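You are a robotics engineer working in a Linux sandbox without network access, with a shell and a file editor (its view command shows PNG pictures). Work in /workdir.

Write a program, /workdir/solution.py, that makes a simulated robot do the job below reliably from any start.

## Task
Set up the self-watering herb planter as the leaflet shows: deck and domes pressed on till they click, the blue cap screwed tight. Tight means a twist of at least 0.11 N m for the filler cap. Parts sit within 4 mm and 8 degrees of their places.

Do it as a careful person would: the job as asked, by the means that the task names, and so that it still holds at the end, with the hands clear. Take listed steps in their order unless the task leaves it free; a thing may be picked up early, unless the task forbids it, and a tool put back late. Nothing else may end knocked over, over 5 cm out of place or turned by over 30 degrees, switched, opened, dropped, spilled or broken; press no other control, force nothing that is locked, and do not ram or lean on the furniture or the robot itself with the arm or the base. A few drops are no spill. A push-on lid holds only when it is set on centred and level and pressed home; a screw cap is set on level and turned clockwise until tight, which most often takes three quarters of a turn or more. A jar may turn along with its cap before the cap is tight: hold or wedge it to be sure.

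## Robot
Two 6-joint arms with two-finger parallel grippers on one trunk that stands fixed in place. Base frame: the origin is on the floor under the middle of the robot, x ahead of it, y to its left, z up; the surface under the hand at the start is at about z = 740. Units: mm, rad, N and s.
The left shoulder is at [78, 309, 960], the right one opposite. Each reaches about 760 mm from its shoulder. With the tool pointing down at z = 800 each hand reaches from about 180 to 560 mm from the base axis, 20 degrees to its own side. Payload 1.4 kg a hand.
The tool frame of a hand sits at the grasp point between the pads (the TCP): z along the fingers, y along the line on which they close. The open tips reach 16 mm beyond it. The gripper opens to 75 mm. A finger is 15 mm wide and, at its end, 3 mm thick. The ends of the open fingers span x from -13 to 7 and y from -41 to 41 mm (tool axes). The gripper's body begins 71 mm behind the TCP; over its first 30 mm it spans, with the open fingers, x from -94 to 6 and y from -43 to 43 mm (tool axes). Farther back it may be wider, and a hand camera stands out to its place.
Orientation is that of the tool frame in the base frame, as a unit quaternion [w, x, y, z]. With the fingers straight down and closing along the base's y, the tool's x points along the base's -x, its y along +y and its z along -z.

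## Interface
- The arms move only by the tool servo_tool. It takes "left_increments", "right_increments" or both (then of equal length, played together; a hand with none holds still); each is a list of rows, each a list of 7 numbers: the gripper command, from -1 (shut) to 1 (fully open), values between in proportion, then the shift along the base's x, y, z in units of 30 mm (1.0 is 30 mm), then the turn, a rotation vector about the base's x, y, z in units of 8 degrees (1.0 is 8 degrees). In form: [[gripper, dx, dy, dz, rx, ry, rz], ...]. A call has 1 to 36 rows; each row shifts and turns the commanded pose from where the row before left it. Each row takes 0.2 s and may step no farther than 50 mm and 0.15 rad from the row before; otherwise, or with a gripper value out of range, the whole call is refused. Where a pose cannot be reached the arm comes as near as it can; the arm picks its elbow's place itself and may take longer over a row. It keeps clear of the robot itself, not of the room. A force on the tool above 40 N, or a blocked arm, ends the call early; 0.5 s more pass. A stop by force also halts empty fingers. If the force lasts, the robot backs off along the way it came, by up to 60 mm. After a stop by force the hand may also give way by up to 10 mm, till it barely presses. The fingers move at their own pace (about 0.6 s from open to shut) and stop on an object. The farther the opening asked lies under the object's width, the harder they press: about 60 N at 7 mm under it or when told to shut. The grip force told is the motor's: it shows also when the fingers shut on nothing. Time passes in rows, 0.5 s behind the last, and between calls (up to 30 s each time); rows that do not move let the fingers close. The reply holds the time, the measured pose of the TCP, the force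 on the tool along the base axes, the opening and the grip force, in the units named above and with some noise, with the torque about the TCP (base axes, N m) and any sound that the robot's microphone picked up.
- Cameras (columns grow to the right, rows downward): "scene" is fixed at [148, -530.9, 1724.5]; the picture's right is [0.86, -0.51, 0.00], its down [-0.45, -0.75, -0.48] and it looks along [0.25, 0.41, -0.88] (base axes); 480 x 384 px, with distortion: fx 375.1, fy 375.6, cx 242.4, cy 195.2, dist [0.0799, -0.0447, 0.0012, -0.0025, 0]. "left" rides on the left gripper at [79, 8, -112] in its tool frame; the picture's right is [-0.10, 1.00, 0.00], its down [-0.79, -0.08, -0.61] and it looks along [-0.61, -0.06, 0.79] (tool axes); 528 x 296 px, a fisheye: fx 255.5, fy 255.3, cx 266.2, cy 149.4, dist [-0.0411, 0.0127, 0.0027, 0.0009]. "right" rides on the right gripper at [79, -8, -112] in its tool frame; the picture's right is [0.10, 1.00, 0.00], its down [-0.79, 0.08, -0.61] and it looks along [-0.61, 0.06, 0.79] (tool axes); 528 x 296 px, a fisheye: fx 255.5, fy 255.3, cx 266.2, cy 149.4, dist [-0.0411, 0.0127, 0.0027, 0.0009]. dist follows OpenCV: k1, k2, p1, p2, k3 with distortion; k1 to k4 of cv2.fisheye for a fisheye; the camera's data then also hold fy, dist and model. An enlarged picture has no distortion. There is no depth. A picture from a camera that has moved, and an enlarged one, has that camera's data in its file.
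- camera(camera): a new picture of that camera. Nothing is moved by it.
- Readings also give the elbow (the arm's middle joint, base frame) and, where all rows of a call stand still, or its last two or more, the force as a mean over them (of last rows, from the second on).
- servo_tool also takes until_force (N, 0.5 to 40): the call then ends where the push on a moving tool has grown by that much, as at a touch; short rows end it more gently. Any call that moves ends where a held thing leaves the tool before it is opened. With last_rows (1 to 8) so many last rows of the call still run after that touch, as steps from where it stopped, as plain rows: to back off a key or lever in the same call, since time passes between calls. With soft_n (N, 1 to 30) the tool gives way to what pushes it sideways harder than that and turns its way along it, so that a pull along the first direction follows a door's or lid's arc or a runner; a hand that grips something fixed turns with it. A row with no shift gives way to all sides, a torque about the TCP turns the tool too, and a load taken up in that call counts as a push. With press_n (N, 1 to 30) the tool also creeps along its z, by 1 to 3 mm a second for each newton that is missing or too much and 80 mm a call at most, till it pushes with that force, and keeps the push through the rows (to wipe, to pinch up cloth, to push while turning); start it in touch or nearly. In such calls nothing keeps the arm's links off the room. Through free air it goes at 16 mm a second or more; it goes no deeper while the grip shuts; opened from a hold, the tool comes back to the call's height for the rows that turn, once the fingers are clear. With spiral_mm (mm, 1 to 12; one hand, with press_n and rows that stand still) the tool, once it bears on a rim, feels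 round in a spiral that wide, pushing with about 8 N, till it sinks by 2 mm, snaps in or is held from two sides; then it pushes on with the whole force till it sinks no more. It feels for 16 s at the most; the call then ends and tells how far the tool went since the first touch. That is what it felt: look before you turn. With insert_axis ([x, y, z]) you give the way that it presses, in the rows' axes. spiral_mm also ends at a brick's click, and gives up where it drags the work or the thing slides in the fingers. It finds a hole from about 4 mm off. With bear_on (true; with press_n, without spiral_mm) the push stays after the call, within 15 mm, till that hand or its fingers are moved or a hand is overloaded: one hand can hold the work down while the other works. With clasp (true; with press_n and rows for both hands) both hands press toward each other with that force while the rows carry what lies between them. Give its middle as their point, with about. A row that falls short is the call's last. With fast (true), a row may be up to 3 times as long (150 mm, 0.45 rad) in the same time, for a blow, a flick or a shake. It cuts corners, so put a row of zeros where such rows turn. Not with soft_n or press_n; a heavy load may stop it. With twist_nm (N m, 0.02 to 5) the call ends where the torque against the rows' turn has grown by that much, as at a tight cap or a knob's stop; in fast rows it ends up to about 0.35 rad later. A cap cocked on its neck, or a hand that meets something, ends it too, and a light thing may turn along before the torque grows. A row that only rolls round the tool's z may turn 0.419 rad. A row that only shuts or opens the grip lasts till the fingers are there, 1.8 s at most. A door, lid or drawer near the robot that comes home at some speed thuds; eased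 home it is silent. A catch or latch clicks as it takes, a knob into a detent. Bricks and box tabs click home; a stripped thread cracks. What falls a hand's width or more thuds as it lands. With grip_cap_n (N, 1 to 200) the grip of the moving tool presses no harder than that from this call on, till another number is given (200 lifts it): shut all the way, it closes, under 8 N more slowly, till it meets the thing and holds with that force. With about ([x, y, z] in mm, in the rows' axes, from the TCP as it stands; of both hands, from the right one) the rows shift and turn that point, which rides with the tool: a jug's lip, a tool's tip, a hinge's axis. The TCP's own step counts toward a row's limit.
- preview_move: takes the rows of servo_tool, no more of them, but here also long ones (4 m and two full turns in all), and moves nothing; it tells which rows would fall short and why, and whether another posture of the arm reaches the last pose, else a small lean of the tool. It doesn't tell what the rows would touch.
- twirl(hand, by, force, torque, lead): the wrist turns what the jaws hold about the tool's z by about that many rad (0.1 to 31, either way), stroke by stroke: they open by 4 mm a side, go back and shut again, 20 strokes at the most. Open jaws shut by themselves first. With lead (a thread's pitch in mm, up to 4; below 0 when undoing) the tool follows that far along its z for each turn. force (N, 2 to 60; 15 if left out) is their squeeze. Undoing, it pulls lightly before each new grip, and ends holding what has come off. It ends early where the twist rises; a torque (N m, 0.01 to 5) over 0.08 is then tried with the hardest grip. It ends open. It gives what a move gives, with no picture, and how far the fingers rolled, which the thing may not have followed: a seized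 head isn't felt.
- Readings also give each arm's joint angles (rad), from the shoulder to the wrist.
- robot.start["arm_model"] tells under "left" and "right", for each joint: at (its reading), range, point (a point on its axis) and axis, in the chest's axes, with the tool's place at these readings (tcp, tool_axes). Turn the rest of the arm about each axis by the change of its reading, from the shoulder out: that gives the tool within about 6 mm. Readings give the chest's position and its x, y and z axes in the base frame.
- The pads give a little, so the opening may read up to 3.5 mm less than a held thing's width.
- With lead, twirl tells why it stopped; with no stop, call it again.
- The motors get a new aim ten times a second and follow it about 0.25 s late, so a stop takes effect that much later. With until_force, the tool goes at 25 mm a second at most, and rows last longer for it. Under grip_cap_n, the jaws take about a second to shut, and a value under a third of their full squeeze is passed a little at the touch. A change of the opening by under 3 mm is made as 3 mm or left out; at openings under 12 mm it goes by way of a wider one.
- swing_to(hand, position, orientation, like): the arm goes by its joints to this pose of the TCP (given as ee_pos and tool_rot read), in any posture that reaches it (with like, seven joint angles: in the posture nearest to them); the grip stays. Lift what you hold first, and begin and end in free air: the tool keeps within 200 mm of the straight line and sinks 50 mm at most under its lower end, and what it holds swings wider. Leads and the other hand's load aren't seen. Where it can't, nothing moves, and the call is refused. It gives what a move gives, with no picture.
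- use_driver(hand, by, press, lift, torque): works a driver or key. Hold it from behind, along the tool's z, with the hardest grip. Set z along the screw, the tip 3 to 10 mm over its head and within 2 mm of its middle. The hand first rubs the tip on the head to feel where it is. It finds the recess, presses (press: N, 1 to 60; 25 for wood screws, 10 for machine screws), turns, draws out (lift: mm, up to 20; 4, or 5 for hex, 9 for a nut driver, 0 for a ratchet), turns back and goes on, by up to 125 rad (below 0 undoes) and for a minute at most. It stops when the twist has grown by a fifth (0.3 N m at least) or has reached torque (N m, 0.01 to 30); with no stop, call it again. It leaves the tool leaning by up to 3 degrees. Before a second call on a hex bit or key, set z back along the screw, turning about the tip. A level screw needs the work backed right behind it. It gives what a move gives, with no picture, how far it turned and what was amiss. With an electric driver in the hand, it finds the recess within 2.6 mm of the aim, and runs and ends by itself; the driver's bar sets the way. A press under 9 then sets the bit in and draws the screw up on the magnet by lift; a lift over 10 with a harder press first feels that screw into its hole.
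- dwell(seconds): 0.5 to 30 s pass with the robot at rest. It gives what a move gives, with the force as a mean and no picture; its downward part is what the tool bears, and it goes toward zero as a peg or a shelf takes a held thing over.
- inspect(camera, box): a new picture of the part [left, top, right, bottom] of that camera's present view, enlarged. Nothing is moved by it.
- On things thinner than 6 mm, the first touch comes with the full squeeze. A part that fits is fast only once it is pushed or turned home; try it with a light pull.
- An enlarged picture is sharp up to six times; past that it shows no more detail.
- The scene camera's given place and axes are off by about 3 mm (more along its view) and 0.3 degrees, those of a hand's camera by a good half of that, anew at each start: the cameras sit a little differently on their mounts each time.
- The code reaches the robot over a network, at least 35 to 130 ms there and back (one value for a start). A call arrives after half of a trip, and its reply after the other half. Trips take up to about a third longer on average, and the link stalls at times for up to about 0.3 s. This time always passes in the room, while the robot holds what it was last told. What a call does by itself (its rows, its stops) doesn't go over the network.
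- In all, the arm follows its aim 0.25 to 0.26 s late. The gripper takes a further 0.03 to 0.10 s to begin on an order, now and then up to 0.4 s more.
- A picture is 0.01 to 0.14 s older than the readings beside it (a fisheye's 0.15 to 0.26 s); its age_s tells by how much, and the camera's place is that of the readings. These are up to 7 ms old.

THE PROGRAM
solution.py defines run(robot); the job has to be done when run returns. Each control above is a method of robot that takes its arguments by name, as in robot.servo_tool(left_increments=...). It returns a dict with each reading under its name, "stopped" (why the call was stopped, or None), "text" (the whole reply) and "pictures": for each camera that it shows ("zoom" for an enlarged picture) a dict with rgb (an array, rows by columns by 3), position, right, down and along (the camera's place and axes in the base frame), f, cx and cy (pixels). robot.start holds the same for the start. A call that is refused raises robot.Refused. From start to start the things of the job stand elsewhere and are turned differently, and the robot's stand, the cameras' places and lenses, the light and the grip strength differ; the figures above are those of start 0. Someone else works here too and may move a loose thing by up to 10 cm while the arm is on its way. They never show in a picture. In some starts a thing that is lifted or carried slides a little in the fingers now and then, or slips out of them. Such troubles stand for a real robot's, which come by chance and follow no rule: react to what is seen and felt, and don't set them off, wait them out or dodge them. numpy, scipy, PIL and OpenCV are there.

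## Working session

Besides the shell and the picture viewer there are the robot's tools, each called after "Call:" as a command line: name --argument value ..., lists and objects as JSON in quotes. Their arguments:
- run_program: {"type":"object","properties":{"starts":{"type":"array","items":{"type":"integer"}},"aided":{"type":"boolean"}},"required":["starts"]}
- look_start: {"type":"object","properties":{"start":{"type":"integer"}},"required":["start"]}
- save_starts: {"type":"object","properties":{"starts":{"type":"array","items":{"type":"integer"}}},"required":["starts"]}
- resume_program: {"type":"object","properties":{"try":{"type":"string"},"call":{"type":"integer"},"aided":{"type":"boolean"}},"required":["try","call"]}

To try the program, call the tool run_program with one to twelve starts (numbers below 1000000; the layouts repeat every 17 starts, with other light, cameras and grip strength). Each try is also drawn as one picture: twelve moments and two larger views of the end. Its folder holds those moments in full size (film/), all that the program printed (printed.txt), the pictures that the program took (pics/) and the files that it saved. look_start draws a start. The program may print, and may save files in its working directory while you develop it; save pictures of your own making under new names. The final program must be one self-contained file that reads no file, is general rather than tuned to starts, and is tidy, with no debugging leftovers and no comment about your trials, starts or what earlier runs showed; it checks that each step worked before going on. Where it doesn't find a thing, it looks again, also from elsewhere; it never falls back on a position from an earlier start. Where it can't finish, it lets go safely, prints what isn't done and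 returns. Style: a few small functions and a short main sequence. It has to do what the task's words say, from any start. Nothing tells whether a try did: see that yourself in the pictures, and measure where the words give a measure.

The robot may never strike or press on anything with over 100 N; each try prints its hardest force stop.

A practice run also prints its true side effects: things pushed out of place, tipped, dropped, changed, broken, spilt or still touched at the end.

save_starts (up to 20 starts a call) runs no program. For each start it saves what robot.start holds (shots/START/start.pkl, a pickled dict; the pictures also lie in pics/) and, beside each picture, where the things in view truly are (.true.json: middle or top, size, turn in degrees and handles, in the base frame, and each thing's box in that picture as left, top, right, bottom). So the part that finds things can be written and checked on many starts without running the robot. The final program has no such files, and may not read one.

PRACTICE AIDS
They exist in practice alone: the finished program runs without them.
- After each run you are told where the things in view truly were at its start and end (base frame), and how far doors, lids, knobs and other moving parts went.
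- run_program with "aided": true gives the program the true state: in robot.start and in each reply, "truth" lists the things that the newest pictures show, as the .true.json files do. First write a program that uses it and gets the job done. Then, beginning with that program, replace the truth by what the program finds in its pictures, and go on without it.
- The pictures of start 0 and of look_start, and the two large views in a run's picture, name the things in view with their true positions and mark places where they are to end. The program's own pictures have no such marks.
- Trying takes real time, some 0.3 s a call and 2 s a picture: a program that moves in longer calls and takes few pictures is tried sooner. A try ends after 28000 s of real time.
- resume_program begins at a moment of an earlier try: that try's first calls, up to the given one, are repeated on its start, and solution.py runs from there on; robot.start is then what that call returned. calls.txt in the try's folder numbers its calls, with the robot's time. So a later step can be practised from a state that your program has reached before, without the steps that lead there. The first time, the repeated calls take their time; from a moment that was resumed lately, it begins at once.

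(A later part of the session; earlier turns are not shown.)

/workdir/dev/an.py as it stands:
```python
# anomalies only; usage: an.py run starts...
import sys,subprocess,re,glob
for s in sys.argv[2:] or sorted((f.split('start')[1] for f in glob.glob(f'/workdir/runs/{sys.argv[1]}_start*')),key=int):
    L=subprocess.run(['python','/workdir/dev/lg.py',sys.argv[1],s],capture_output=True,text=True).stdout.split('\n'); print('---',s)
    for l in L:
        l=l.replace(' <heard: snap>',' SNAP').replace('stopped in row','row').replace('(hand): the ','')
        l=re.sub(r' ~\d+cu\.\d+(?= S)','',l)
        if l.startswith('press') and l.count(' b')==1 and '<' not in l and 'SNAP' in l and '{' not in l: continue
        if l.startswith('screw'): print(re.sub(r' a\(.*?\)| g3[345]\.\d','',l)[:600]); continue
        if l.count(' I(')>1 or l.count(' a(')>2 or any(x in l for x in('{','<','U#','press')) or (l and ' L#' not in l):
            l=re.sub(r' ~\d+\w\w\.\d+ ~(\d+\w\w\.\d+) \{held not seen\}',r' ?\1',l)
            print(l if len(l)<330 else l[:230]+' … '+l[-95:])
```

Call:
run_program --starts '[51,52,53,54,55,56,57,58,59,60,61,62]'

```text
start 51: the program ran to its end; ended at 1284 s after 732 calls; force stops 0; side effects: none; picture: runs/017_start51/film.png
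truly, at the start (base frame, mm): planter trough middle [543.0, 39.0, 772.0], turned -106.0 degrees; clay wick middle [308.0, -324.0, 760.0], turned 63.0 degrees; plant cup middle [409.0, 415.0, 761.0], turned 84.0 degrees; peat pellet middle [530.0, 359.0, 763.0], turned 117.0 degrees; basil marker middle [543.0, -365.0, 770.0], turned -90.0 degrees; clay wick middle [472.0, -254.0, 760.0], turned -119.0 degrees; plant cup middle [357.0, 317.0, 761.0], turned -156.0 degrees; peat pellet middle [639.0, 270.0, 763.0], turned -61.0 degrees; thyme marker middle [544.0, -225.0, 770.0], turned -90.0 degrees; clay wick middle [662.0, -257.0, 760.0], turned -66.0 degrees; plant cup middle [477.0, 551.0, 761.0], turned 159.0 degrees; peat pellet middle [549.0, 273.0, 763.0], turned -149.0 degrees; mint marker middle [543.0, -295.0, 770.0], turned -90.0 degrees; level float middle [593.0, -240.0, 781.0], turned -116.0 degrees; planter deck middle [348.0, 63.0, 757.0], turned -92.0 degrees; seed dome middle [394.0, 535.0, 762.0], turned 18.0 degrees
truly, at the end (base frame, mm): planter trough middle [542.0, 40.0, 772.0], turned -106.0 degrees; plant cup middle [558.0, 66.0, 804.0], turned 29.0 degrees; peat pellet middle [538.0, -1.0, 810.0], turned 80.0 degrees; basil marker middle [527.0, 148.0, 832.0], turned -106.0 degrees; plant cup middle [578.0, 134.0, 804.0], turned -172.0 degrees; peat pellet middle [559.0, 66.0, 810.0], turned -84.0 degrees; thyme marker middle [508.0, 81.0, 832.0], turned -106.0 degrees; plant cup middle [539.0, -1.0, 804.0], turned 101.0 degrees; peat pellet middle [578.0, 134.0, 810.0], turned -165.0 degrees; mint marker middle [346.0, 58.0, 742.0], turned 60.0 degrees; level float middle [484.0, -58.0, 787.0], turned -106.0 degrees; planter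 deck middle [542.0, 40.0, 815.0], turned -106.0 degrees; seed dome middle [539.0, -1.0, 836.0], turned -19.0 degrees; seed dome middle [578.0, 134.0, 836.0], turned 55.0 degrees; seed dome middle [558.0, 66.0, 836.0], turned 39.0 degrees; filler cap middle [685.0, -302.0, 748.0], turned -179.0 degrees
TROUBLE set_markers there is no way to bring the mint to its place
Not done: markers, cap (there is no way to bring the mint to its place).

start 52: the program ran to its end; ended at 1269 s after 715 calls; force stops 0; side effects: none; picture: runs/017_start52/film.png
truly, at the start (base frame, mm): planter trough middle [530.0, 33.0, 772.0], turned -93.0 degrees; clay wick middle [516.0, -196.0, 760.0], turned -121.0 degrees; plant cup middle [619.0, 278.0, 761.0], turned 77.0 degrees; peat pellet middle [341.0, 355.0, 763.0], turned -180.0 degrees; basil marker middle [580.0, -336.0, 770.0], turned -89.0 degrees; clay wick middle [439.0, -386.0, 760.0], turned 3.0 degrees; plant cup middle [421.0, 418.0, 761.0], turned 26.0 degrees; peat pellet middle [573.0, 365.0, 763.0], turned -106.0 degrees; thyme marker middle [577.0, -196.0, 770.0], turned -89.0 degrees; clay wick middle [766.0, -260.0, 760.0], turned 152.0 degrees; plant cup middle [395.0, 496.0, 761.0], turned -178.0 degrees; peat pellet middle [305.0, 407.0, 763.0], turned 85.0 degrees; mint marker middle [579.0, -266.0, 770.0], turned -89.0 degrees; level float middle [521.0, -238.0, 781.0], turned -77.0 degrees; planter deck middle [358.0, 45.0, 757.0], turned -93.0 degrees; seed dome middle [448.0, 312.0, 762.0], turned 58.0 degrees
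truly, at the end (base frame, mm): planter trough middle [529.0, 33.0, 772.0], turned -93.0 degrees; plant cup middle [542.0, 132.0, 804.0], turned 63.0 degrees; peat pellet middle [539.0, 62.0, 810.0], turned 127.0 degrees; basil marker middle [490.0, 136.0, 832.0], turned -93.0 degrees; plant cup middle [539.0, 62.0, 804.0], turned -15.0 degrees; peat pellet middle [542.0, 132.0, 810.0], turned -116.0 degrees; thyme marker middle [341.0, 55.0, 742.0], turned 59.0 degrees; plant cup middle [535.0, -8.0, 804.0], turned 114.0 degrees; peat pellet middle [535.0, -8.0, 810.0], turned 1.0 degrees; mint marker middle [578.0, -266.0, 770.0], turned -89.0 degrees; level float middle [494.0, -75.0, 787.0], turned -60.0 degrees; planter deck middle [529.0, 33.0, 815.0], turned -93.0 degrees; seed dome middle [542.0, 132.0, 836.0], turned 36.0 degrees; seed dome middle [539.0, 62.0, 836.0], turned 59.0 degrees; seed dome middle [535.0, -8.0, 836.0], turned 103.0 degrees; filler cap middle [448.0, -284.0, 748.0], turned -109.0 degrees
TROUBLE set_markers there is no way to bring the thyme to its place
Not done: markers, cap (there is no way to bring the thyme to its place).

start 53: the program ran to its end; ended at 1402 s after 779 calls; force stops 0; side effects: none; picture: runs/017_start53/film.png
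truly, at the start (base frame, mm): planter trough middle [548.0, 124.0, 772.0], turned 87.0 degrees; clay wick middle [479.0, -257.0, 760.0], turned 121.0 degrees; plant cup middle [484.0, 482.0, 761.0], turned -152.0 degrees; peat pellet middle [527.0, 385.0, 763.0], turned -93.0 degrees; basil marker middle [567.0, -225.0, 770.0], turned -84.0 degrees; clay wick middle [544.0, -325.0, 760.0], turned 133.0 degrees; plant cup middle [572.0, 663.0, 761.0], turned 76.0 degrees; peat pellet middle [617.0, 328.0, 763.0], turned 151.0 degrees; thyme marker middle [552.0, -86.0, 770.0], turned -84.0 degrees; clay wick middle [288.0, -262.0, 760.0], turned 16.0 degrees; plant cup middle [382.0, 662.0, 761.0], turned 104.0 degrees; peat pellet middle [636.0, 563.0, 763.0], turned -49.0 degrees; mint marker middle [559.0, -155.0, 770.0], turned -84.0 degrees; level float middle [457.0, -74.0, 781.0], turned -70.0 degrees; planter deck middle [352.0, 128.0, 757.0], turned -94.0 degrees; seed dome middle [304.0, 515.0, 762.0], turned -33.0 degrees
truly, at the end (base frame, mm): planter trough middle [548.0, 124.0, 772.0], turned 87.0 degrees; plant cup middle [534.0, 24.0, 804.0], turned 157.0 degrees; peat pellet middle [539.0, 94.0, 810.0], turned -134.0 degrees; basil marker middle [586.0, 21.0, 832.0], turned -93.0 degrees; plant cup middle [538.0, 94.0, 804.0], turned 12.0 degrees; peat pellet middle [534.0, 25.0, 810.0], turned 138.0 degrees; thyme marker middle [590.0, 91.0, 832.0], turned -93.0 degrees; plant cup middle [542.0, 164.0, 804.0], turned 41.0 degrees; peat pellet middle [542.0, 164.0, 810.0], turned -98.0 degrees; mint marker middle [594.0, 162.0, 832.0], turned -94.0 degrees; level float middle [582.0, 232.0, 787.0], turned -43.0 degrees; planter deck middle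 [548.0, 124.0, 815.0], turned 87.0 degrees; seed dome middle [542.0, 164.0, 836.0], turned -97.0 degrees; seed dome middle [538.0, 94.0, 836.0], turned 92.0 degrees; seed dome middle [534.0, 24.0, 836.0], turned -178.0 degrees; filler cap middle [532.0, 235.0, 819.0], turned 10.0 degrees

start 54: the program ran to its end; ended at 1155 s after 662 calls; force stops 0; side effects: none; picture: runs/017_start54/film.png
truly, at the start (base frame, mm): planter trough middle [521.0, 26.0, 772.0], turned 86.0 degrees; clay wick middle [422.0, -161.0, 760.0], turned -103.0 degrees; plant cup middle [657.0, 268.0, 761.0], turned -19.0 degrees; peat pellet middle [348.0, 468.0, 763.0], turned -45.0 degrees; basil marker middle [574.0, -352.0, 770.0], turned -82.0 degrees; clay wick middle [511.0, -152.0, 760.0], turned -88.0 degrees; plant cup middle [417.0, 258.0, 761.0], turned -152.0 degrees; peat pellet middle [732.0, 499.0, 763.0], turned -38.0 degrees; thyme marker middle [555.0, -213.0, 770.0], turned -82.0 degrees; clay wick middle [269.0, -199.0, 760.0], turned 131.0 degrees; plant cup middle [626.0, 385.0, 761.0], turned 91.0 degrees; peat pellet middle [281.0, 333.0, 763.0], turned 122.0 degrees; mint marker middle [564.0, -282.0, 770.0], turned -82.0 degrees; level float middle [431.0, -234.0, 781.0], turned -100.0 degrees; planter deck middle [362.0, 52.0, 757.0], turned -89.0 degrees; seed dome middle [528.0, 291.0, 762.0], turned -165.0 degrees
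truly, at the end (base frame, mm): planter trough middle [521.0, 26.0, 772.0], turned 86.0 degrees; plant cup middle [512.0, -3.0, 804.0], turned -62.0 degrees; peat pellet middle [507.0, -74.0, 810.0], turned -144.0 degrees; basil marker middle [574.0, -352.0, 770.0], turned -82.0 degrees; plant cup middle [507.0, -74.0, 804.0], turned 150.0 degrees; peat pellet middle [518.0, 66.0, 810.0], turned -104.0 degrees; thyme marker middle [349.0, 7.0, 742.0], turned 60.0 degrees; plant cup middle [517.0, 66.0, 804.0], turned 53.0 degrees; peat pellet middle [512.0, -4.0, 810.0], turned 15.0 degrees; mint marker middle [568.0, 63.0, 832.0], turned -95.0 degrees; level float middle [556.0, 134.0, 787.0], turned -43.0 degrees; planter deck middle [521.0, 26.0, 815.0], turned 86.0 degrees; seed dome middle [512.0, -3.0, 836.0], turned 159.0 degrees; seed dome middle [507.0, -74.0, 836.0], turned 173.0 degrees; seed dome middle [517.0, 66.0, 836.0], turned 96.0 degrees; filler cap middle [370.0, -355.0, 748.0], turned 81.0 degrees
TROUBLE set_markers there is no way to bring the thyme to its place
Not done: markers, cap (there is no way to bring the thyme to its place).

start 55: the program ran to its end; ended at 1083 s after 597 calls; force stops 0; side effects: none; picture: runs/017_start55/film.png
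truly, at the start (base frame, mm): planter trough middle [520.0, 35.0, 772.0], turned 85.0 degrees; clay wick middle [233.0, -174.0, 760.0], turned 105.0 degrees; plant cup middle [259.0, 268.0, 761.0], turned -159.0 degrees; peat pellet middle [284.0, 514.0, 763.0], turned -24.0 degrees; basil marker middle [502.0, -310.0, 770.0], turned -92.0 degrees; clay wick middle [538.0, -371.0, 760.0], turned -28.0 degrees; plant cup middle [384.0, 332.0, 761.0], turned -36.0 degrees; peat pellet middle [606.0, 362.0, 763.0], turned -62.0 degrees; thyme marker middle [506.0, -170.0, 770.0], turned -92.0 degrees; clay wick middle [364.0, -134.0, 760.0], turned -118.0 degrees; plant cup middle [269.0, 410.0, 761.0], turned -159.0 degrees; peat pellet middle [690.0, 430.0, 763.0], turned -151.0 degrees; mint marker middle [504.0, -240.0, 770.0], turned -92.0 degrees; level float middle [397.0, -193.0, 781.0], turned -59.0 degrees; planter deck middle [285.0, 42.0, 757.0], turned -90.0 degrees; seed dome middle [527.0, 282.0, 762.0], turned 13.0 degrees
truly, at the end (base frame, mm): planter trough middle [520.0, 35.0, 772.0], turned 85.0 degrees; plant cup middle [503.0, -64.0, 804.0], turned 159.0 degrees; peat pellet middle [516.0, 76.0, 810.0], turned -118.0 degrees; basil marker middle [503.0, -309.0, 770.0], turned -92.0 degrees; plant cup middle [510.0, 6.0, 804.0], turned -85.0 degrees; peat pellet middle [511.0, 6.0, 810.0], turned -107.0 degrees; thyme marker middle [343.0, 59.0, 742.0], turned 60.0 degrees; plant cup middle [516.0, 76.0, 804.0], turned 117.0 degrees; peat pellet middle [503.0, -64.0, 810.0], turned 162.0 degrees; mint marker middle [567.0, 72.0, 832.0], turned -95.0 degrees; level float middle [556.0, 143.0, 787.0], turned -24.0 degrees; planter deck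 middle [520.0, 35.0, 815.0], turned 85.0 degrees; seed dome middle [510.0, 6.0, 836.0], turned -25.0 degrees; seed dome middle [503.0, -64.0, 836.0], turned -59.0 degrees; seed dome middle [516.0, 76.0, 836.0], turned 100.0 degrees; filler cap middle [666.0, -289.0, 748.0], turned -10.0 degrees
TROUBLE set_markers there is no way to bring the thyme to its place
Not done: markers, cap (there is no way to bring the thyme to its place).

start 56: the program ran to its end; ended at 1128 s after 607 calls; force stops 0; side effects: none; picture: runs/017_start56/film.png
truly, at the start (base frame, mm): planter trough middle [572.0, -6.0, 772.0], turned -98.0 degrees; clay wick middle [689.0, -443.0, 760.0], turned 131.0 degrees; plant cup middle [308.0, 403.0, 761.0], turned -70.0 degrees; peat pellet middle [617.0, 429.0, 763.0], turned 0.0 degrees; basil marker middle [575.0, -353.0, 770.0], turned -94.0 degrees; clay wick middle [417.0, -219.0, 760.0], turned -70.0 degrees; plant cup middle [534.0, 469.0, 761.0], turned -40.0 degrees; peat pellet middle [352.0, 245.0, 763.0], turned 31.0 degrees; thyme marker middle [585.0, -214.0, 770.0], turned -94.0 degrees; clay wick middle [452.0, -3.0, 760.0], turned 157.0 degrees; plant cup middle [458.0, 198.0, 761.0], turned 162.0 degrees; peat pellet middle [468.0, 293.0, 763.0], turned 133.0 degrees; mint marker middle [580.0, -284.0, 770.0], turned -94.0 degrees; level float middle [454.0, -145.0, 781.0], turned -70.0 degrees; planter deck middle [347.0, -21.0, 757.0], turned -96.0 degrees; seed dome middle [549.0, 223.0, 762.0], turned -2.0 degrees
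truly, at the end (base frame, mm): planter trough middle [572.0, -6.0, 772.0], turned -98.0 degrees; plant cup middle [575.0, -47.0, 804.0], turned 178.0 degrees; peat pellet middle [574.0, -47.0, 810.0], turned -67.0 degrees; basil marker middle [542.0, 99.0, 832.0], turned -98.0 degrees; plant cup middle [585.0, 22.0, 804.0], turned -87.0 degrees; peat pellet middle [586.0, 22.0, 810.0], turned 25.0 degrees; thyme marker middle [532.0, 30.0, 832.0], turned -99.0 degrees; plant cup middle [594.0, 91.0, 804.0], turned 145.0 degrees; peat pellet middle [594.0, 91.0, 810.0], turned 99.0 degrees; mint marker middle [384.0, 72.0, 742.0], turned 61.0 degrees; level float middle [529.0, -111.0, 787.0], turned -70.0 degrees; planter deck middle [572.0, -6.0, 815.0], turned -98.0 degrees; seed dome middle [594.0, 91.0, 836.0], turned -1.0 degrees; seed dome middle [575.0, -47.0, 836.0], turned -15.0 degrees; seed dome middle [585.0, 22.0, 836.0], turned -15.0 degrees; filler cap middle [492.0, -203.0, 748.0], turned -16.0 degrees
TROUBLE set_markers there is no way to bring the mint to its place
Not done: markers, cap (there is no way to bring the mint to its place).

start 57: the program ran to its end; ended at 2406 s after 1266 calls; force stops 0; side effects: none; picture: runs/017_start57/film.png
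truly, at the start (base frame, mm): planter trough middle [554.0, 61.0, 772.0], turned -93.0 degrees; clay wick middle [417.0, -242.0, 760.0], turned -153.0 degrees; plant cup middle [594.0, 564.0, 761.0], turned 9.0 degrees; peat pellet middle [474.0, 321.0, 763.0], turned 101.0 degrees; basil marker middle [570.0, -311.0, 770.0], turned -71.0 degrees; clay wick middle [309.0, -181.0, 760.0], turned -140.0 degrees; plant cup middle [315.0, 279.0, 761.0], turned 175.0 degrees; peat pellet middle [509.0, 260.0, 763.0], turned -67.0 degrees; thyme marker middle [525.0, -179.0, 770.0], turned -71.0 degrees; clay wick middle [575.0, -396.0, 760.0], turned -156.0 degrees; plant cup middle [381.0, 472.0, 761.0], turned -160.0 degrees; peat pellet middle [406.0, 263.0, 763.0], turned -11.0 degrees; mint marker middle [547.0, -245.0, 770.0], turned -71.0 degrees; level float middle [433.0, -150.0, 781.0], turned -113.0 degrees; planter deck middle [352.0, 47.0, 757.0], turned -90.0 degrees; seed dome middle [610.0, 288.0, 762.0], turned 171.0 degrees
truly, at the end (base frame, mm): planter trough middle [569.0, 57.0, 772.0], turned -96.0 degrees; plant cup middle [572.0, 16.0, 804.0], turned -60.0 degrees; peat pellet middle [579.0, 86.0, 810.0], turned 77.0 degrees; basil marker middle [538.0, 160.0, 832.0], turned -96.0 degrees; plant cup middle [588.0, 155.0, 804.0], turned -157.0 degrees; peat pellet middle [587.0, 154.0, 810.0], turned -39.0 degrees; thyme marker middle [529.0, 91.0, 832.0], turned -96.0 degrees; plant cup middle [580.0, 86.0, 804.0], turned 144.0 degrees; peat pellet middle [572.0, 16.0, 810.0], turned -28.0 degrees; mint marker middle [317.0, 124.0, 742.0], turned -69.0 degrees; level float middle [529.0, -49.0, 787.0], turned -110.0 degrees; planter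 deck middle [569.0, 57.0, 815.0], turned -96.0 degrees; seed dome middle [588.0, 155.0, 836.0], turned 164.0 degrees; seed dome middle [572.0, 16.0, 836.0], turned 48.0 degrees; seed dome middle [580.0, 86.0, 836.0], turned -112.0 degrees; filler cap middle [579.0, -55.0, 819.0], turned -171.0 degrees
TROUBLE set_markers the mint would not go to its place
TROUBLE set_cap the cap would not get tight

start 58: the program ran to its end; ended at 1618 s after 844 calls; force stops 0; side effects: none; picture: runs/017_start58/film.png
truly, at the start (base frame, mm): planter trough middle [548.0, 6.0, 772.0], turned -105.0 degrees; clay wick middle [275.0, -91.0, 760.0], turned -168.0 degrees; plant cup middle [398.0, 209.0, 761.0], turned 60.0 degrees; peat pellet middle [472.0, 409.0, 763.0], turned 150.0 degrees; basil marker middle [686.0, -375.0, 770.0], turned -84.0 degrees; clay wick middle [402.0, -381.0, 760.0], turned 2.0 degrees; plant cup middle [323.0, 380.0, 761.0], turned -4.0 degrees; peat pellet middle [352.0, 309.0, 763.0], turned -173.0 degrees; thyme marker middle [670.0, -236.0, 770.0], turned -84.0 degrees; clay wick middle [539.0, -442.0, 760.0], turned -158.0 degrees; plant cup middle [431.0, 477.0, 761.0], turned -10.0 degrees; peat pellet middle [357.0, 502.0, 763.0], turned 75.0 degrees; mint marker middle [678.0, -306.0, 770.0], turned -84.0 degrees; level float middle [499.0, -188.0, 781.0], turned -101.0 degrees; planter deck middle [361.0, -31.0, 757.0], turned -89.0 degrees; seed dome middle [547.0, 231.0, 762.0], turned 106.0 degrees
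truly, at the end (base frame, mm): planter trough middle [547.0, 6.0, 772.0], turned -106.0 degrees; plant cup middle [582.0, 99.0, 804.0], turned 51.0 degrees; peat pellet middle [545.0, -35.0, 810.0], turned 106.0 degrees; basil marker middle [531.0, 114.0, 832.0], turned -107.0 degrees; plant cup middle [563.0, 32.0, 804.0], turned -88.0 degrees; peat pellet middle [583.0, 99.0, 810.0], turned 160.0 degrees; thyme marker middle [513.0, 47.0, 832.0], turned -105.0 degrees; plant cup middle [545.0, -35.0, 804.0], turned -68.0 degrees; peat pellet middle [563.0, 32.0, 810.0], turned 1.0 degrees; mint marker middle [493.0, -21.0, 832.0], turned -106.0 degrees; level float middle [490.0, -93.0, 787.0], turned -84.0 degrees; planter deck middle [547.0, 6.0, 815.0], turned -106.0 degrees; seed dome middle [582.0, 99.0, 836.0], turned 130.0 degrees; seed dome middle [563.0, 32.0, 836.0], turned 164.0 degrees; seed dome middle [545.0, -35.0, 836.0], turned -35.0 degrees; filler cap middle [539.0, -106.0, 819.0], turned 148.0 degrees

start 59: the program ran to its end; ended at 1538 s after 849 calls; force stops 0; side effects: none; picture: runs/017_start59/film.png
truly, at the start (base frame, mm): planter trough middle [536.0, -45.0, 772.0], turned -83.0 degrees; clay wick middle [425.0, -203.0, 760.0], turned -99.0 degrees; plant cup middle [588.0, 170.0, 761.0], turned -87.0 degrees; peat pellet middle [344.0, 220.0, 763.0], turned 163.0 degrees; basil marker middle [525.0, -464.0, 770.0], turned -91.0 degrees; clay wick middle [421.0, -429.0, 760.0], turned -3.0 degrees; plant cup middle [452.0, 330.0, 761.0], turned 113.0 degrees; peat pellet middle [373.0, 318.0, 763.0], turned 177.0 degrees; thyme marker middle [529.0, -324.0, 770.0], turned -91.0 degrees; clay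 wick middle [713.0, -375.0, 760.0], turned 84.0 degrees; plant cup middle [369.0, 385.0, 761.0], turned 29.0 degrees; peat pellet middle [431.0, 225.0, 763.0], turned -2.0 degrees; mint marker middle [527.0, -394.0, 770.0], turned -91.0 degrees; level float middle [505.0, -256.0, 781.0], turned -90.0 degrees; planter deck middle [344.0, -21.0, 757.0], turned -86.0 degrees; seed dome middle [657.0, 445.0, 762.0], turned -129.0 degrees
truly, at the end (base frame, mm): planter trough middle [534.0, -45.0, 772.0], turned -83.0 degrees; plant cup middle [531.0, 55.0, 804.0], turned -87.0 degrees; peat pellet middle [538.0, -15.0, 810.0], turned 115.0 degrees; basil marker middle [479.0, 49.0, 832.0], turned -84.0 degrees; plant cup middle [539.0, -15.0, 804.0], turned 70.0 degrees; peat pellet middle [547.0, -84.0, 810.0], turned 162.0 degrees; thyme marker middle [488.0, -20.0, 832.0], turned -83.0 degrees; plant cup middle [547.0, -84.0, 804.0], turned 23.0 degrees; peat pellet middle [530.0, 54.0, 810.0], turned -20.0 degrees; mint marker middle [494.0, -90.0, 832.0], turned -83.0 degrees; level float middle [518.0, -158.0, 787.0], turned -75.0 degrees; planter deck middle [534.0, -45.0, 815.0], turned -83.0 degrees; seed dome middle [547.0, -84.0, 836.0], turned 163.0 degrees; seed dome middle [531.0, 55.0, 836.0], turned 94.0 degrees; seed dome middle [539.0, -15.0, 836.0], turned -32.0 degrees; filler cap middle [568.0, -152.0, 819.0], turned -166.0 degrees

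start 60: the program ran to its end; ended at 2326 s after 1303 calls; force stops 0; side effects: none; picture: runs/017_start60/film.png
truly, at the start (base frame, mm): planter trough middle [524.0, -48.0, 772.0], turned -90.0 degrees; clay wick middle [300.0, -345.0, 760.0], turned 75.0 degrees; plant cup middle [409.0, 297.0, 761.0], turned 127.0 degrees; peat pellet middle [656.0, 376.0, 763.0], turned 75.0 degrees; basil marker middle [524.0, -463.0, 770.0], turned -97.0 degrees; clay wick middle [536.0, -253.0, 760.0], turned -73.0 degrees; plant cup middle [741.0, 155.0, 761.0], turned 103.0 degrees; peat pellet middle [639.0, 111.0, 763.0], turned 31.0 degrees; thyme marker middle [541.0, -324.0, 770.0], turned -97.0 degrees; clay wick middle [380.0, -417.0, 760.0], turned -42.0 degrees; plant cup middle [567.0, 181.0, 761.0], turned 21.0 degrees; peat pellet middle [495.0, 150.0, 763.0], turned 116.0 degrees; mint marker middle [532.0, -393.0, 770.0], turned -97.0 degrees; level float middle [418.0, -195.0, 781.0], turned -74.0 degrees; planter deck middle [353.0, 1.0, 757.0], turned -76.0 degrees; seed dome middle [728.0, 238.0, 762.0], turned 117.0 degrees
truly, at the end (base frame, mm): planter trough middle [524.0, -48.0, 772.0], turned -90.0 degrees; plant cup middle [533.0, -89.0, 804.0], turned 91.0 degrees; peat pellet middle [532.0, -88.0, 810.0], turned 25.0 degrees; basil marker middle [481.0, 52.0, 832.0], turned -90.0 degrees; plant cup middle [533.0, -19.0, 804.0], turned 61.0 degrees; peat pellet middle [533.0, -18.0, 810.0], turned 10.0 degrees; thyme marker middle [381.0, 13.0, 758.0], turned 1.0 degrees; plant cup middle [533.0, 51.0, 804.0], turned 12.0 degrees; peat pellet middle [533.0, 51.0, 810.0], turned 147.0 degrees; mint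 marker middle [541.0, -394.0, 770.0], turned -100.0 degrees; level float middle [496.0, -158.0, 787.0], turned -76.0 degrees; planter deck middle [524.0, -48.0, 815.0], turned -90.0 degrees; seed dome middle [533.0, 51.0, 836.0], turned 95.0 degrees; seed dome middle [533.0, -89.0, 836.0], turned -104.0 degrees; seed dome middle [533.0, -19.0, 836.0], turned -45.0 degrees; filler cap middle [630.0, -398.0, 748.0], turned -38.0 degrees
TROUBLE set_markers there is no way to bring the thyme to its place
Not done: markers, cap (there is no way to bring the thyme to its place).

start 61: the program ran to its end; ended at 512 s after 271 calls; force stops 0; side effects: none; picture: runs/017_start61/film.png
truly, at the start (base frame, mm): planter trough middle [524.0, 52.0, 772.0], turned -90.0 degrees; clay wick middle [424.0, -253.0, 760.0], turned -9.0 degrees; plant cup middle [484.0, 286.0, 761.0], turned -81.0 degrees; peat pellet middle [627.0, 10.0, 763.0], turned 174.0 degrees; basil marker middle [524.0, -299.0, 770.0], turned -90.0 degrees; clay wick middle [590.0, -200.0, 760.0], turned 38.0 degrees; plant cup middle [365.0, 305.0, 761.0], turned -74.0 degrees; peat pellet middle [623.0, 105.0, 763.0], turned 72.0 degrees; thyme marker middle [523.0, -159.0, 770.0], turned -90.0 degrees; clay wick middle [572.0, -328.0, 760.0], turned -149.0 degrees; plant cup middle [554.0, 488.0, 761.0], turned -86.0 degrees; peat pellet middle [352.0, 388.0, 763.0], turned -14.0 degrees; mint marker middle [523.0, -229.0, 770.0], turned -90.0 degrees; level float middle [440.0, -187.0, 781.0], turned -93.0 degrees; planter deck middle [370.0, 72.0, 757.0], turned 86.0 degrees; seed dome middle [629.0, 297.0, 762.0], turned 171.0 degrees
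truly, at the end (base frame, mm): planter trough middle [524.0, 52.0, 772.0], turned -90.0 degrees; clay wick middle [532.0, 82.0, 766.0], turned 20.0 degrees; plant cup middle [484.0, 286.0, 761.0], turned -81.0 degrees; peat pellet middle [627.0, 10.0, 763.0], turned 174.0 degrees; basil marker middle [524.0, -299.0, 770.0], turned -90.0 degrees; clay wick middle [532.0, 152.0, 766.0], turned 129.0 degrees; plant cup middle [365.0, 305.0, 761.0], turned -74.0 degrees; peat pellet middle [623.0, 105.0, 763.0], turned 72.0 degrees; thyme marker middle [523.0, -159.0, 770.0], turned -90.0 degrees; clay wick middle [532.0, 12.0, 766.0], turned -100.0 degrees; plant cup middle [554.0, 488.0, 761.0], turned -86.0 degrees; peat pellet middle [352.0, 388.0, 763.0], turned -14.0 degrees; mint marker middle [523.0, -229.0, 770.0], turned -90.0 degrees; level float middle [495.0, -59.0, 787.0], turned -75.0 degrees; planter deck middle [370.0, 72.0, 757.0], turned 86.0 degrees; seed dome middle [629.0, 297.0, 762.0], turned 171.0 degrees
TROUBLE set_deck the pellet would not go to its place
Not done: deck, cups, pellets, domes, markers, cap (the pellet would not go to its place).

start 62: the program ran to its end; ended at 2315 s after 1272 calls; force stops 0; side effects: none; picture: runs/017_start62/film.png
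truly, at the start (base frame, mm): planter trough middle [515.0, 41.0, 772.0], turned -94.0 degrees; clay wick middle [440.0, -362.0, 760.0], turned -179.0 degrees; plant cup middle [738.0, 410.0, 761.0], turned 62.0 degrees; peat pellet middle [318.0, 373.0, 763.0], turned -133.0 degrees; basil marker middle [624.0, -306.0, 770.0], turned -91.0 degrees; clay wick middle [282.0, -136.0, 760.0], turned 171.0 degrees; plant cup middle [562.0, 270.0, 761.0], turned 87.0 degrees; peat pellet middle [347.0, 313.0, 763.0], turned -26.0 degrees; thyme marker middle [626.0, -166.0, 770.0], turned -91.0 degrees; clay wick middle [612.0, -79.0, 760.0], turned 110.0 degrees; plant cup middle [552.0, 542.0, 761.0], turned 172.0 degrees; peat pellet middle [429.0, 255.0, 763.0], turned 70.0 degrees; mint marker middle [625.0, -236.0, 770.0], turned -91.0 degrees; level float middle [536.0, -198.0, 781.0], turned -96.0 degrees; planter deck middle [349.0, 66.0, 757.0], turned -93.0 degrees; seed dome middle [451.0, 359.0, 762.0], turned -169.0 degrees
truly, at the end (base frame, mm): planter trough middle [515.0, 41.0, 772.0], turned -94.0 degrees; clay wick middle [440.0, -362.0, 760.0], turned -179.0 degrees; plant cup middle [525.0, 70.0, 804.0], turned 93.0 degrees; peat pellet middle [525.0, 70.0, 810.0], turned 174.0 degrees; basil marker middle [478.0, 144.0, 832.0], turned -94.0 degrees; clay wick middle [282.0, -136.0, 760.0], turned 171.0 degrees; plant cup middle [530.0, 139.0, 804.0], turned 73.0 degrees; peat pellet middle [521.0, 0.0, 810.0], turned -48.0 degrees; thyme marker middle [299.0, 5.0, 742.0], turned 60.0 degrees; clay wick middle [612.0, -79.0, 760.0], turned 110.0 degrees; plant cup middle [521.0, 0.0, 804.0], turned 109.0 degrees; peat pellet middle [530.0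, 140.0, 810.0], turned 73.0 degrees; mint marker middle [626.0, -236.0, 770.0], turned -91.0 degrees; level float middle [480.0, -67.0, 787.0], turned -81.0 degrees; planter deck middle [515.0, 41.0, 815.0], turned -94.0 degrees; seed dome middle [530.0, 139.0, 836.0], turned 157.0 degrees
TROUBLE set_wicks the wick would not go to its place
TROUBLE set_markers the thyme would not go to its place
Not done: markers, cap (the thyme would not go to its place).
```

```bash
cd /workdir && python dev/an.py 017 51 52 53 54 55 56 58 59
```

```text
--- 51
wick@664,-264,740 R35 w10 >329,-14,752 c3.36 a(1,3,-1) g8.7 h#4(-4,0,1,0,-10,0)
deck@373,100,740 L20 w20.8 >544,36,798 c1.28 a(0,0,0) g20.9 h#53(0,0,-1,0,0,0) O(-2,-1,27,0) N(-1,0,10,0) I(6,-2,7,1) R(6,-2,5,1) S(8,0,6,2) O(-2,0,9,0) I(6,0,7,1) R(7,-1,2,1) S(8,-1,2,1) O(-3,-1,11,0) I(0,0,7,0) R(-1,-1,3,0) S(0,-2,3,1) L#62(0,0,0,0)
cup@360,316,740 L28 w40 >578,130,784 c1.78 a(2,1,-1) g38.9 h#68(-1,0,0,0,0,0) O(0,2,34,0) I(1,0,24,1) D(-8,0,12,2) ~71cu.21 O(12,0,39,18) I(4,1,23,15) D(-1,1,14,14) {REACH}
cup@577,131,798 L10 w40 >440,168,740 c2.82 {way -2.6} ~73cu.33 h#73(-9,0,-2,0,-13,0)
cup@416,416,740 L28 w40 >559,60,784 c1.84 a(3,2,0) g38.9 h#89(-1,0,0,0,0,0) O(3,4,32,0) I(3,1,27,1) R(-1,2,23,0) D(-8,0,11,1) ~92cu.17 O(11,2,39,19) I(4,1,25,17) R(4,1,25,17) {REACH}
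cup@561,59,809 L9 w40 >440,220,740 c2.85 {way -1.0} ~94cu.33 h#94(-8,-1,1,2,-12,0)
mint@540,-300,748 R35 w36 >488,9,809 c1.7 a(0,1,1) g35.1 h#221(0,0,1,1,1,0) O(5,0,20,1) I(3,0,5,1) D(2,0,-2,1) S(8,0,4,18) O(0,0,17,1) I(8,8,15,1) R(8,8,15,1) S(11,10,21,3) O(-2,-2,12,2) I(10,13,16,2) R(10,13,16,2) S(8,12,15,3) {REACH} {TROUBLE set_markers there is no way to bring the mint to its}
mint@503,19,827 R16 w36 >336,64,740 c1.08 h#234(0,0,0,0,0,0) D(0,0,1,0) ~235mi.51 ~235mi.56 U#235(0,0,0,0) {find mint [336.  64. 740.]} ~236mi.54 {found mint [335.9  42.3 741.2] 89.89}
--- 52
deck@364,48,741 L20 w20.8 >537,38,798 c1.43 a(2,0,0) g20.7 h#56(2,0,0,0,-1,0) O(-4,0,25,1) N(-2,1,11,0) I(5,0,6,1) R(6,-2,2,1) S(8,0,2,2) O(-3,1,11,1) I(6,0,6,1) R(6,-2,2,1) S(8,0,2,1) O(-3,1,9,1) I(1,0,6,0) R(-1,-2,2,1) S(0,-1,2,1) L#65(0,0,0,0)
cup@628,284,740 L28 w40 >549,138,785 c1.84 a(3,4,-1) g38.6 h#71(-2,0,0,1,0,-1) O(3,0,36,0) I(1,0,24,1) D(-8,-1,12,2) ~74cu.21 O(13,1,36,18) I(7,-1,26,16) R(-1,1,22,0) D(-1,1,2,0) L#77(0,1,0,0)
dome@512,500,740 L35 w48 >543,-1,814 c2.2 a(7,-2,-2) a(5,4,-1) a(3,0,1) g47.3 h#159(-2,1,2,0,-1,0) O(1,-3,26,1) N(0,-2,16,0) I(0,-2,5,1) D(-1,-2,-1,1) S(1,-1,1,1) L#167(2,-1,2,0)
basil@588,-332,748 R28 w36 >490,-2,810 c2.88 a(-1,-1,0) g35.1 h#173(-2,0,0,1,-2,0) O(1,-2,21,1) I(1,-1,13,0) R(1,4,13,1) S(1,4,14,1) O(2,0,21,1) I(3,-1,13,0) R(4,1,3,0) D(4,0,0,0) S(3,1,1,0) L#183(4,1,0,2)
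thyme@584,-192,748 R41 w36 >493,70,811 c1.92 a(4,2,0) g35.0 h#199(-1,0,1,0,-1,0) O(2,-2,18,0) I(7,4,13,1) R(2,-2,3,0) D(2,-2,-1,0) S(8,0,5,22) {REACH}
thyme@499,71,815 R18 w36 >488,1,810 c3.69 h#205(0,0,0,0,0,0) O(0,0,22,0) I(-3,-2,8,2) D(-6,-4,3,3) S(-7,-2,3,2) O(1,-3,17,1) I(5,2,15,1) R(7,1,12,1) S(10,3,18,2) O(0,1,18,1) I(-3,0,10,2) D(-7,-1,3,2) S(-8,-1,3,2) O(3,-3,20,0) I(2, … ,16,1) R(-2,5,11,1) S(-2,7,14,1) {TROUBLE set_markers there is no way to bring the thyme to it}
thyme@485,-2,832 R17 w36 >336,64,740 c1.09 h#226(0,0,0,0,0,0) D(1,-2,2,0) ~227th.17 U#227(0,0,0,0) {find thyme [336.  64. 740.]} ~228th.30 {found thyme [336.7  35.9 741.2] 89.9}
--- 53
cup@568,676,740 L41 w40 >534,99,783 c2.33 ~67cu.18 {find cup [568. 676. 740.]} {found cup [562.9 668.5 741.3] 0.61}
mint@556,-152,748 R47 w36 >585,30,813 c4.68 a(2,2,-2) g35.2 h#162(1,1,-2,-1,2,1) O(3,-3,22,1) I(0,-1,12,2) R(3,3,13,1) S(3,5,13,1) O(1,-1,18,0) I(3,-1,13,0) R(6,2,13,1) S(8,3,13,1) O(-1,2,12,0) I(0,1,11,0) R(-2,2,4,0) D(-2,2,-2,0) ?173mi.00 S(-1,0,0,0) L#176(3,0,0,0)
thyme@548,-80,748 L47 w36 >586,98,812 c3.55 a(3,1,-1) g35.0 h#193(4,0,0,0,4,0) O(7,-3,27,1) I(1,-1,7,3) D(0,-1,-1,3) ?196th.35 S(1,0,0,3) L#199(1,0,0,0)
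basil@564,-220,748 R47 w36 >582,28,813 c2.81 a(5,3,0) a(3,1,0) g35.2 h#205(-1,-1,0,2,3,-1) O(3,0,24,1) I(5,2,14,1) R(4,1,14,1) S(6,2,14,1) O(2,2,15,0) I(4,1,12,0) R(2,2,12,0) S(0,1,13,1) O(1,0,22,0) I(-1,-1,12,1) R(-2,1,6,0) D(-2,0,0,0) ?216ba.00 S(-2,1,1,0) L#219(3,0,0,0)
screw@525,242,818 L20 100/0.05/7.3 100/0.07/6.7 100/0.06/6.4 100/0.06/5.2 100/0.07/4.2 100/0.05/3.0 99/0.14/0.7 98/0.26/0.1 99/0.23/-0.2 99/0.21/-0.6
--- 54
deck@361,47,740 L-15 w8 >361,47,740 c4.12 a(1,-2,-1) g7.8 {way -14.7} h#49(0,1,0,0,0,0) D(-3,0,1,0) L#50(-3,2,1,0)
deck@361,47,740 L20 w70 >523,19,798 c2.01 a(3,-3,16) a(3,-3,16) a(3,-3,16) g0.0
deck@367,40,741 L20 w70 >523,19,798 c1.73
mint@560,-292,748 R47 w36 >569,57,812 c3.09 a(3,2,0) g35.0 h#177(-1,0,0,0,2,0) O(6,-2,23,2) I(3,1,14,4) R(3,0,12,1) S(1,1,12,0) O(1,1,10,0) I(3,2,10,1) D(2,3,8,0) ?184mi.00 S(3,2,-1,0) L#187(0,0,0,0)
thyme@552,-220,748 R35 w36 >563,-14,812 c1.97 a(6,-2,2) a(2,1,3) g35.0 h#193(1,0,3,0,1,0) O(5,-1,25,0) I(3,2,12,1) R(4,3,12,1) S(10,4,16,19) {REACH} {TROUBLE set_markers there is no way to bring the thyme to it}
thyme@572,-9,827 R18 w36 >336,12,740 c1.1 h#198(0,0,0,0,0,0) D(0,-1,0,0) ~199th.54 U#199(0,0,0,0) {find thyme [336.  12. 740.]} ~200th.54 {found thyme [337.2  -7.7 741.9] 90.09}
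--- 55
wick@544,-376,740 R35 w10 >521,73,747 c2.32 a(2,0,-1) g9.0 h#22(-1,1,-2,0,0,0) ~23wi.00 O(-10,0,14,15) I(2,1,12,12) R(-6,-1,4,1) D(-8,0,1,1) ?25wi.00 O(-6,0,15,1) I(4,3,8,1) D(6,5,-4,2) ~27wi.40 O(9,-2,19,18) I(1,2,11,16) R(0,-2,2,0) D(-1,-2,-4,1) L#30(0,1,0,0)
deck@288,39,740 L0 w8 >313,79,740 c15.33 a(1,-3,0) g7.8 {way -2.8} h#43(-1,0,0,0,0,0) D(-2,0,0,1) L#44(-4,2,0,0)
pellet@612,360,740 L28 w32 >512,1,798 c2.05 a(1,7,-1) a(2,-4,0) g30.4 h#87(0,1,1,-1,0,0) ~88cu.26 O(1,1,28,2) I(4,2,24,1) R(6,0,18,1) D(6,-1,-5,1) O(-4,3,35,1) I(3,2,18,2) D(1,1,-4,2) L#93(2,0,-2,0)
mint@504,-252,748 R47 w36 >572,68,812 c3.6 a(1,0,-4) a(0,-2,0) g35.0 h#162(1,2,0,0,2,1) O(-2,-2,14,0) I(1,0,4,1) D(0,0,-3,1) ?165mi.00 S(4,1,-1,1) L#168(2,1,0,0)
thyme@508,-172,748 R35 w36 >564,-2,811 c2.92 a(3,2,-2) g35.0 h#173(-1,1,-1,0,-2,0) O(7,1,22,19) I(3,2,16,18) R(3,2,16,18) S(3,2,17,18) {REACH} {TROUBLE set_markers there is no way to bring the thyme to it}
thyme@565,1,828 R15 w36 >336,64,740 c1.07 h#178(0,0,0,0,0,0) D(1,0,3,0) ~179th.54 U#179(0,0,0,0) {find thyme [336.  64. 740.]} ~180th.59 {found thyme [336.4  49.8 741.9] 89.71}
--- 56
mint@572,-292,748 R28 w36 >520,-45,810 c1.45 a(3,-3,-1) g35.1 h#176(-1,1,3,2,8,1)
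mint@505,-43,868 R36 w36 >521,-46,811 c1.34 h#178(0,0,0,0,0,0) O(2,-2,21,0) I(2,1,11,1) R(4,0,6,1) D(5,0,1,1) ~181mi.52 S(7,1,9,26) {REACH} {TROUBLE set_markers there is no way to bring the mint to its}
mint@525,-46,820 R11 w36 >388,12,740 c1.05 h#183(6,0,4,2,25,2)
mint@387,-2,783 R36 w36 >388,64,740 c1.35 h#184(0,0,0,0,0,0) D(-1,1,-2,1) ~185mi.10 ~185mi.21 U#185(0,0,0,0) {find mint [388.  64. 740.]} ~186mi.22 {found mint [386.   68.5 742.2] 90.88}
--- 58
wick@404,-388,740 R35 w10 >568,30,749 c2.03 a(3,-1,0) g9.0 h#13(-2,0,1,0,-13,0)
wick@552,20,804 R22 w10 >402,32,752 c2.95 h#15(0,0,0,0,0,0) D(0,-1,-1,0) U#17(0,0,0,0) {find wick [402.1  32.2 752.6]} {found wick [416.   44.9 732.9] 7.24}
wick@416,45,733 L35 w10 >567,27,748 c2.27 ~20wi.29 {find wick [414.4  45.7 733.1]} {found wick [429.9  44.9 723.6] 17.98}
wick@430,45,724 L35 w10 >567,27,748 c6.55 ~23wi.29 {find wick [429.8  44.9 724.4]} ~24wi.37 {found wick [413.5  15.2 749.1] 104.21}
wick@414,15,749 L110 w10 >336,240,745 c26.28 ~26wi.00 {find wick [413.5  15.2 749.1]} ~27wi.00 {found wick [432.3  59.5 755.4] 99.31}
wick@398,36,755 L35 w10 >567,27,748 c1.85 a(3,2,-1) g9.0 ~44wi.53 h#45(-2,1,-6,0,9,0)
deck@362,-32,742 L20 w20.8 >552,1,798 c1.87 a(3,0,0) g20.7 h#79(-1,1,-1,-1,-2,0) O(0,-4,26,1) N(-1,1,8,1) I(7,-1,7,1) R(7,-2,2,1) S(8,-1,2,2) O(0,0,10,0) I(8,0,0,1) S(8,0,1,1) O(3,-1,12,0) I(-2,-1,4,2) R(-2,-1,1,0) S(0,-1,3,0) L#88(0,0,1,0)
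cup@404,208,740 L35 w40 >585,97,786 c1.9 a(5,1,2) a(4,0,2) g37.5 h#95(-1,0,4,1,1,-1) O(3,0,35,0) I(3,-1,25,0) R(-1,-1,15,0) <row 6 held thing the tool> {DROPPED [585.   96.1 789.9]} {find cup [585.6  97.5 784.9]} {found cup [587.1  96.1 785.3] 0.59}
screw@541,-112,817 R35 80/0.04/7.3 80/-0.01/7.0 79/0.11/6.5 80/-0.01/5.6 80/0.07/5.0 79/0.08/4.4 79/0.1/3.7 79/0.14/3.0 79/0.2/2.3 79/0.26/1.6 78/0.31/1.6
--- 59
deck@374,-23,740 R20 w20.8 >542,-48,799 c1.48 a(2,1,0) g20.8 h#51(-1,0,0,0,-1,0) O(-1,3,26,0) N(-1,0,12,0) I(5,1,6,1) R(7,0,2,1) S(8,0,2,2) O(-2,0,9,1) I(5,1,6,0) R(7,0,0,1) S(8,0,0,2) O(-4,-3,7,2) I(0,-1,4,2) R(-1,0,1,0) S(0,-1,2,0) L#60(0,0,0,0)
cup@600,168,740 L28 w40 >538,51,784 c1.82 a(0,-2,0) g39.1 h#66(-2,2,0,-1,0,1) O(2,0,35,0) I(2,0,24,1) D(-7,-1,11,2) ~69cu.22 O(10,3,38,17) I(2,1,22,15) D(2,1,14,15) {REACH}
cup@539,51,798 L10 w40 >388,12,740 c2.8 {way -2.6} ~71cu.34 h#71(-8,0,-2,-1,-13,0)
cup@380,384,740 L41 w40 >553,-88,783 c2.44 a(1,0,-1) g38.8 h#96(1,1,-1,0,0,0) O(0,2,30,1) I(3,-1,26,1) R(1,1,23,0) D(14,-1,24,4) ~99cu.19 O(-12,-1,40,20) I(3,0,30,17) R(3,0,24,0) D(2,-1,3,0) ~102cu.52 U#102(0,0,0,0) {find cup [552.2 -84.4 784.7]} ~103cu.37 ~104cu.00 {found cup [549.9 -86.1 789.1] 11.54}
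screw@575,-156,819 R35 59/0.11/6.6 60/0.11/6.2 60/0.1/5.8 59/0.13/5.2 60/0.09/4.8 60/0.04/4.4 59/0.19/3.9 60/0.04/3.5 59/0.14/2.8 59/0.12/2.4 59/0.15/1.9 59/0.14/1.4 58/0.33/0.5 59/0.24/-0.1 58/0.34/-0.1
```

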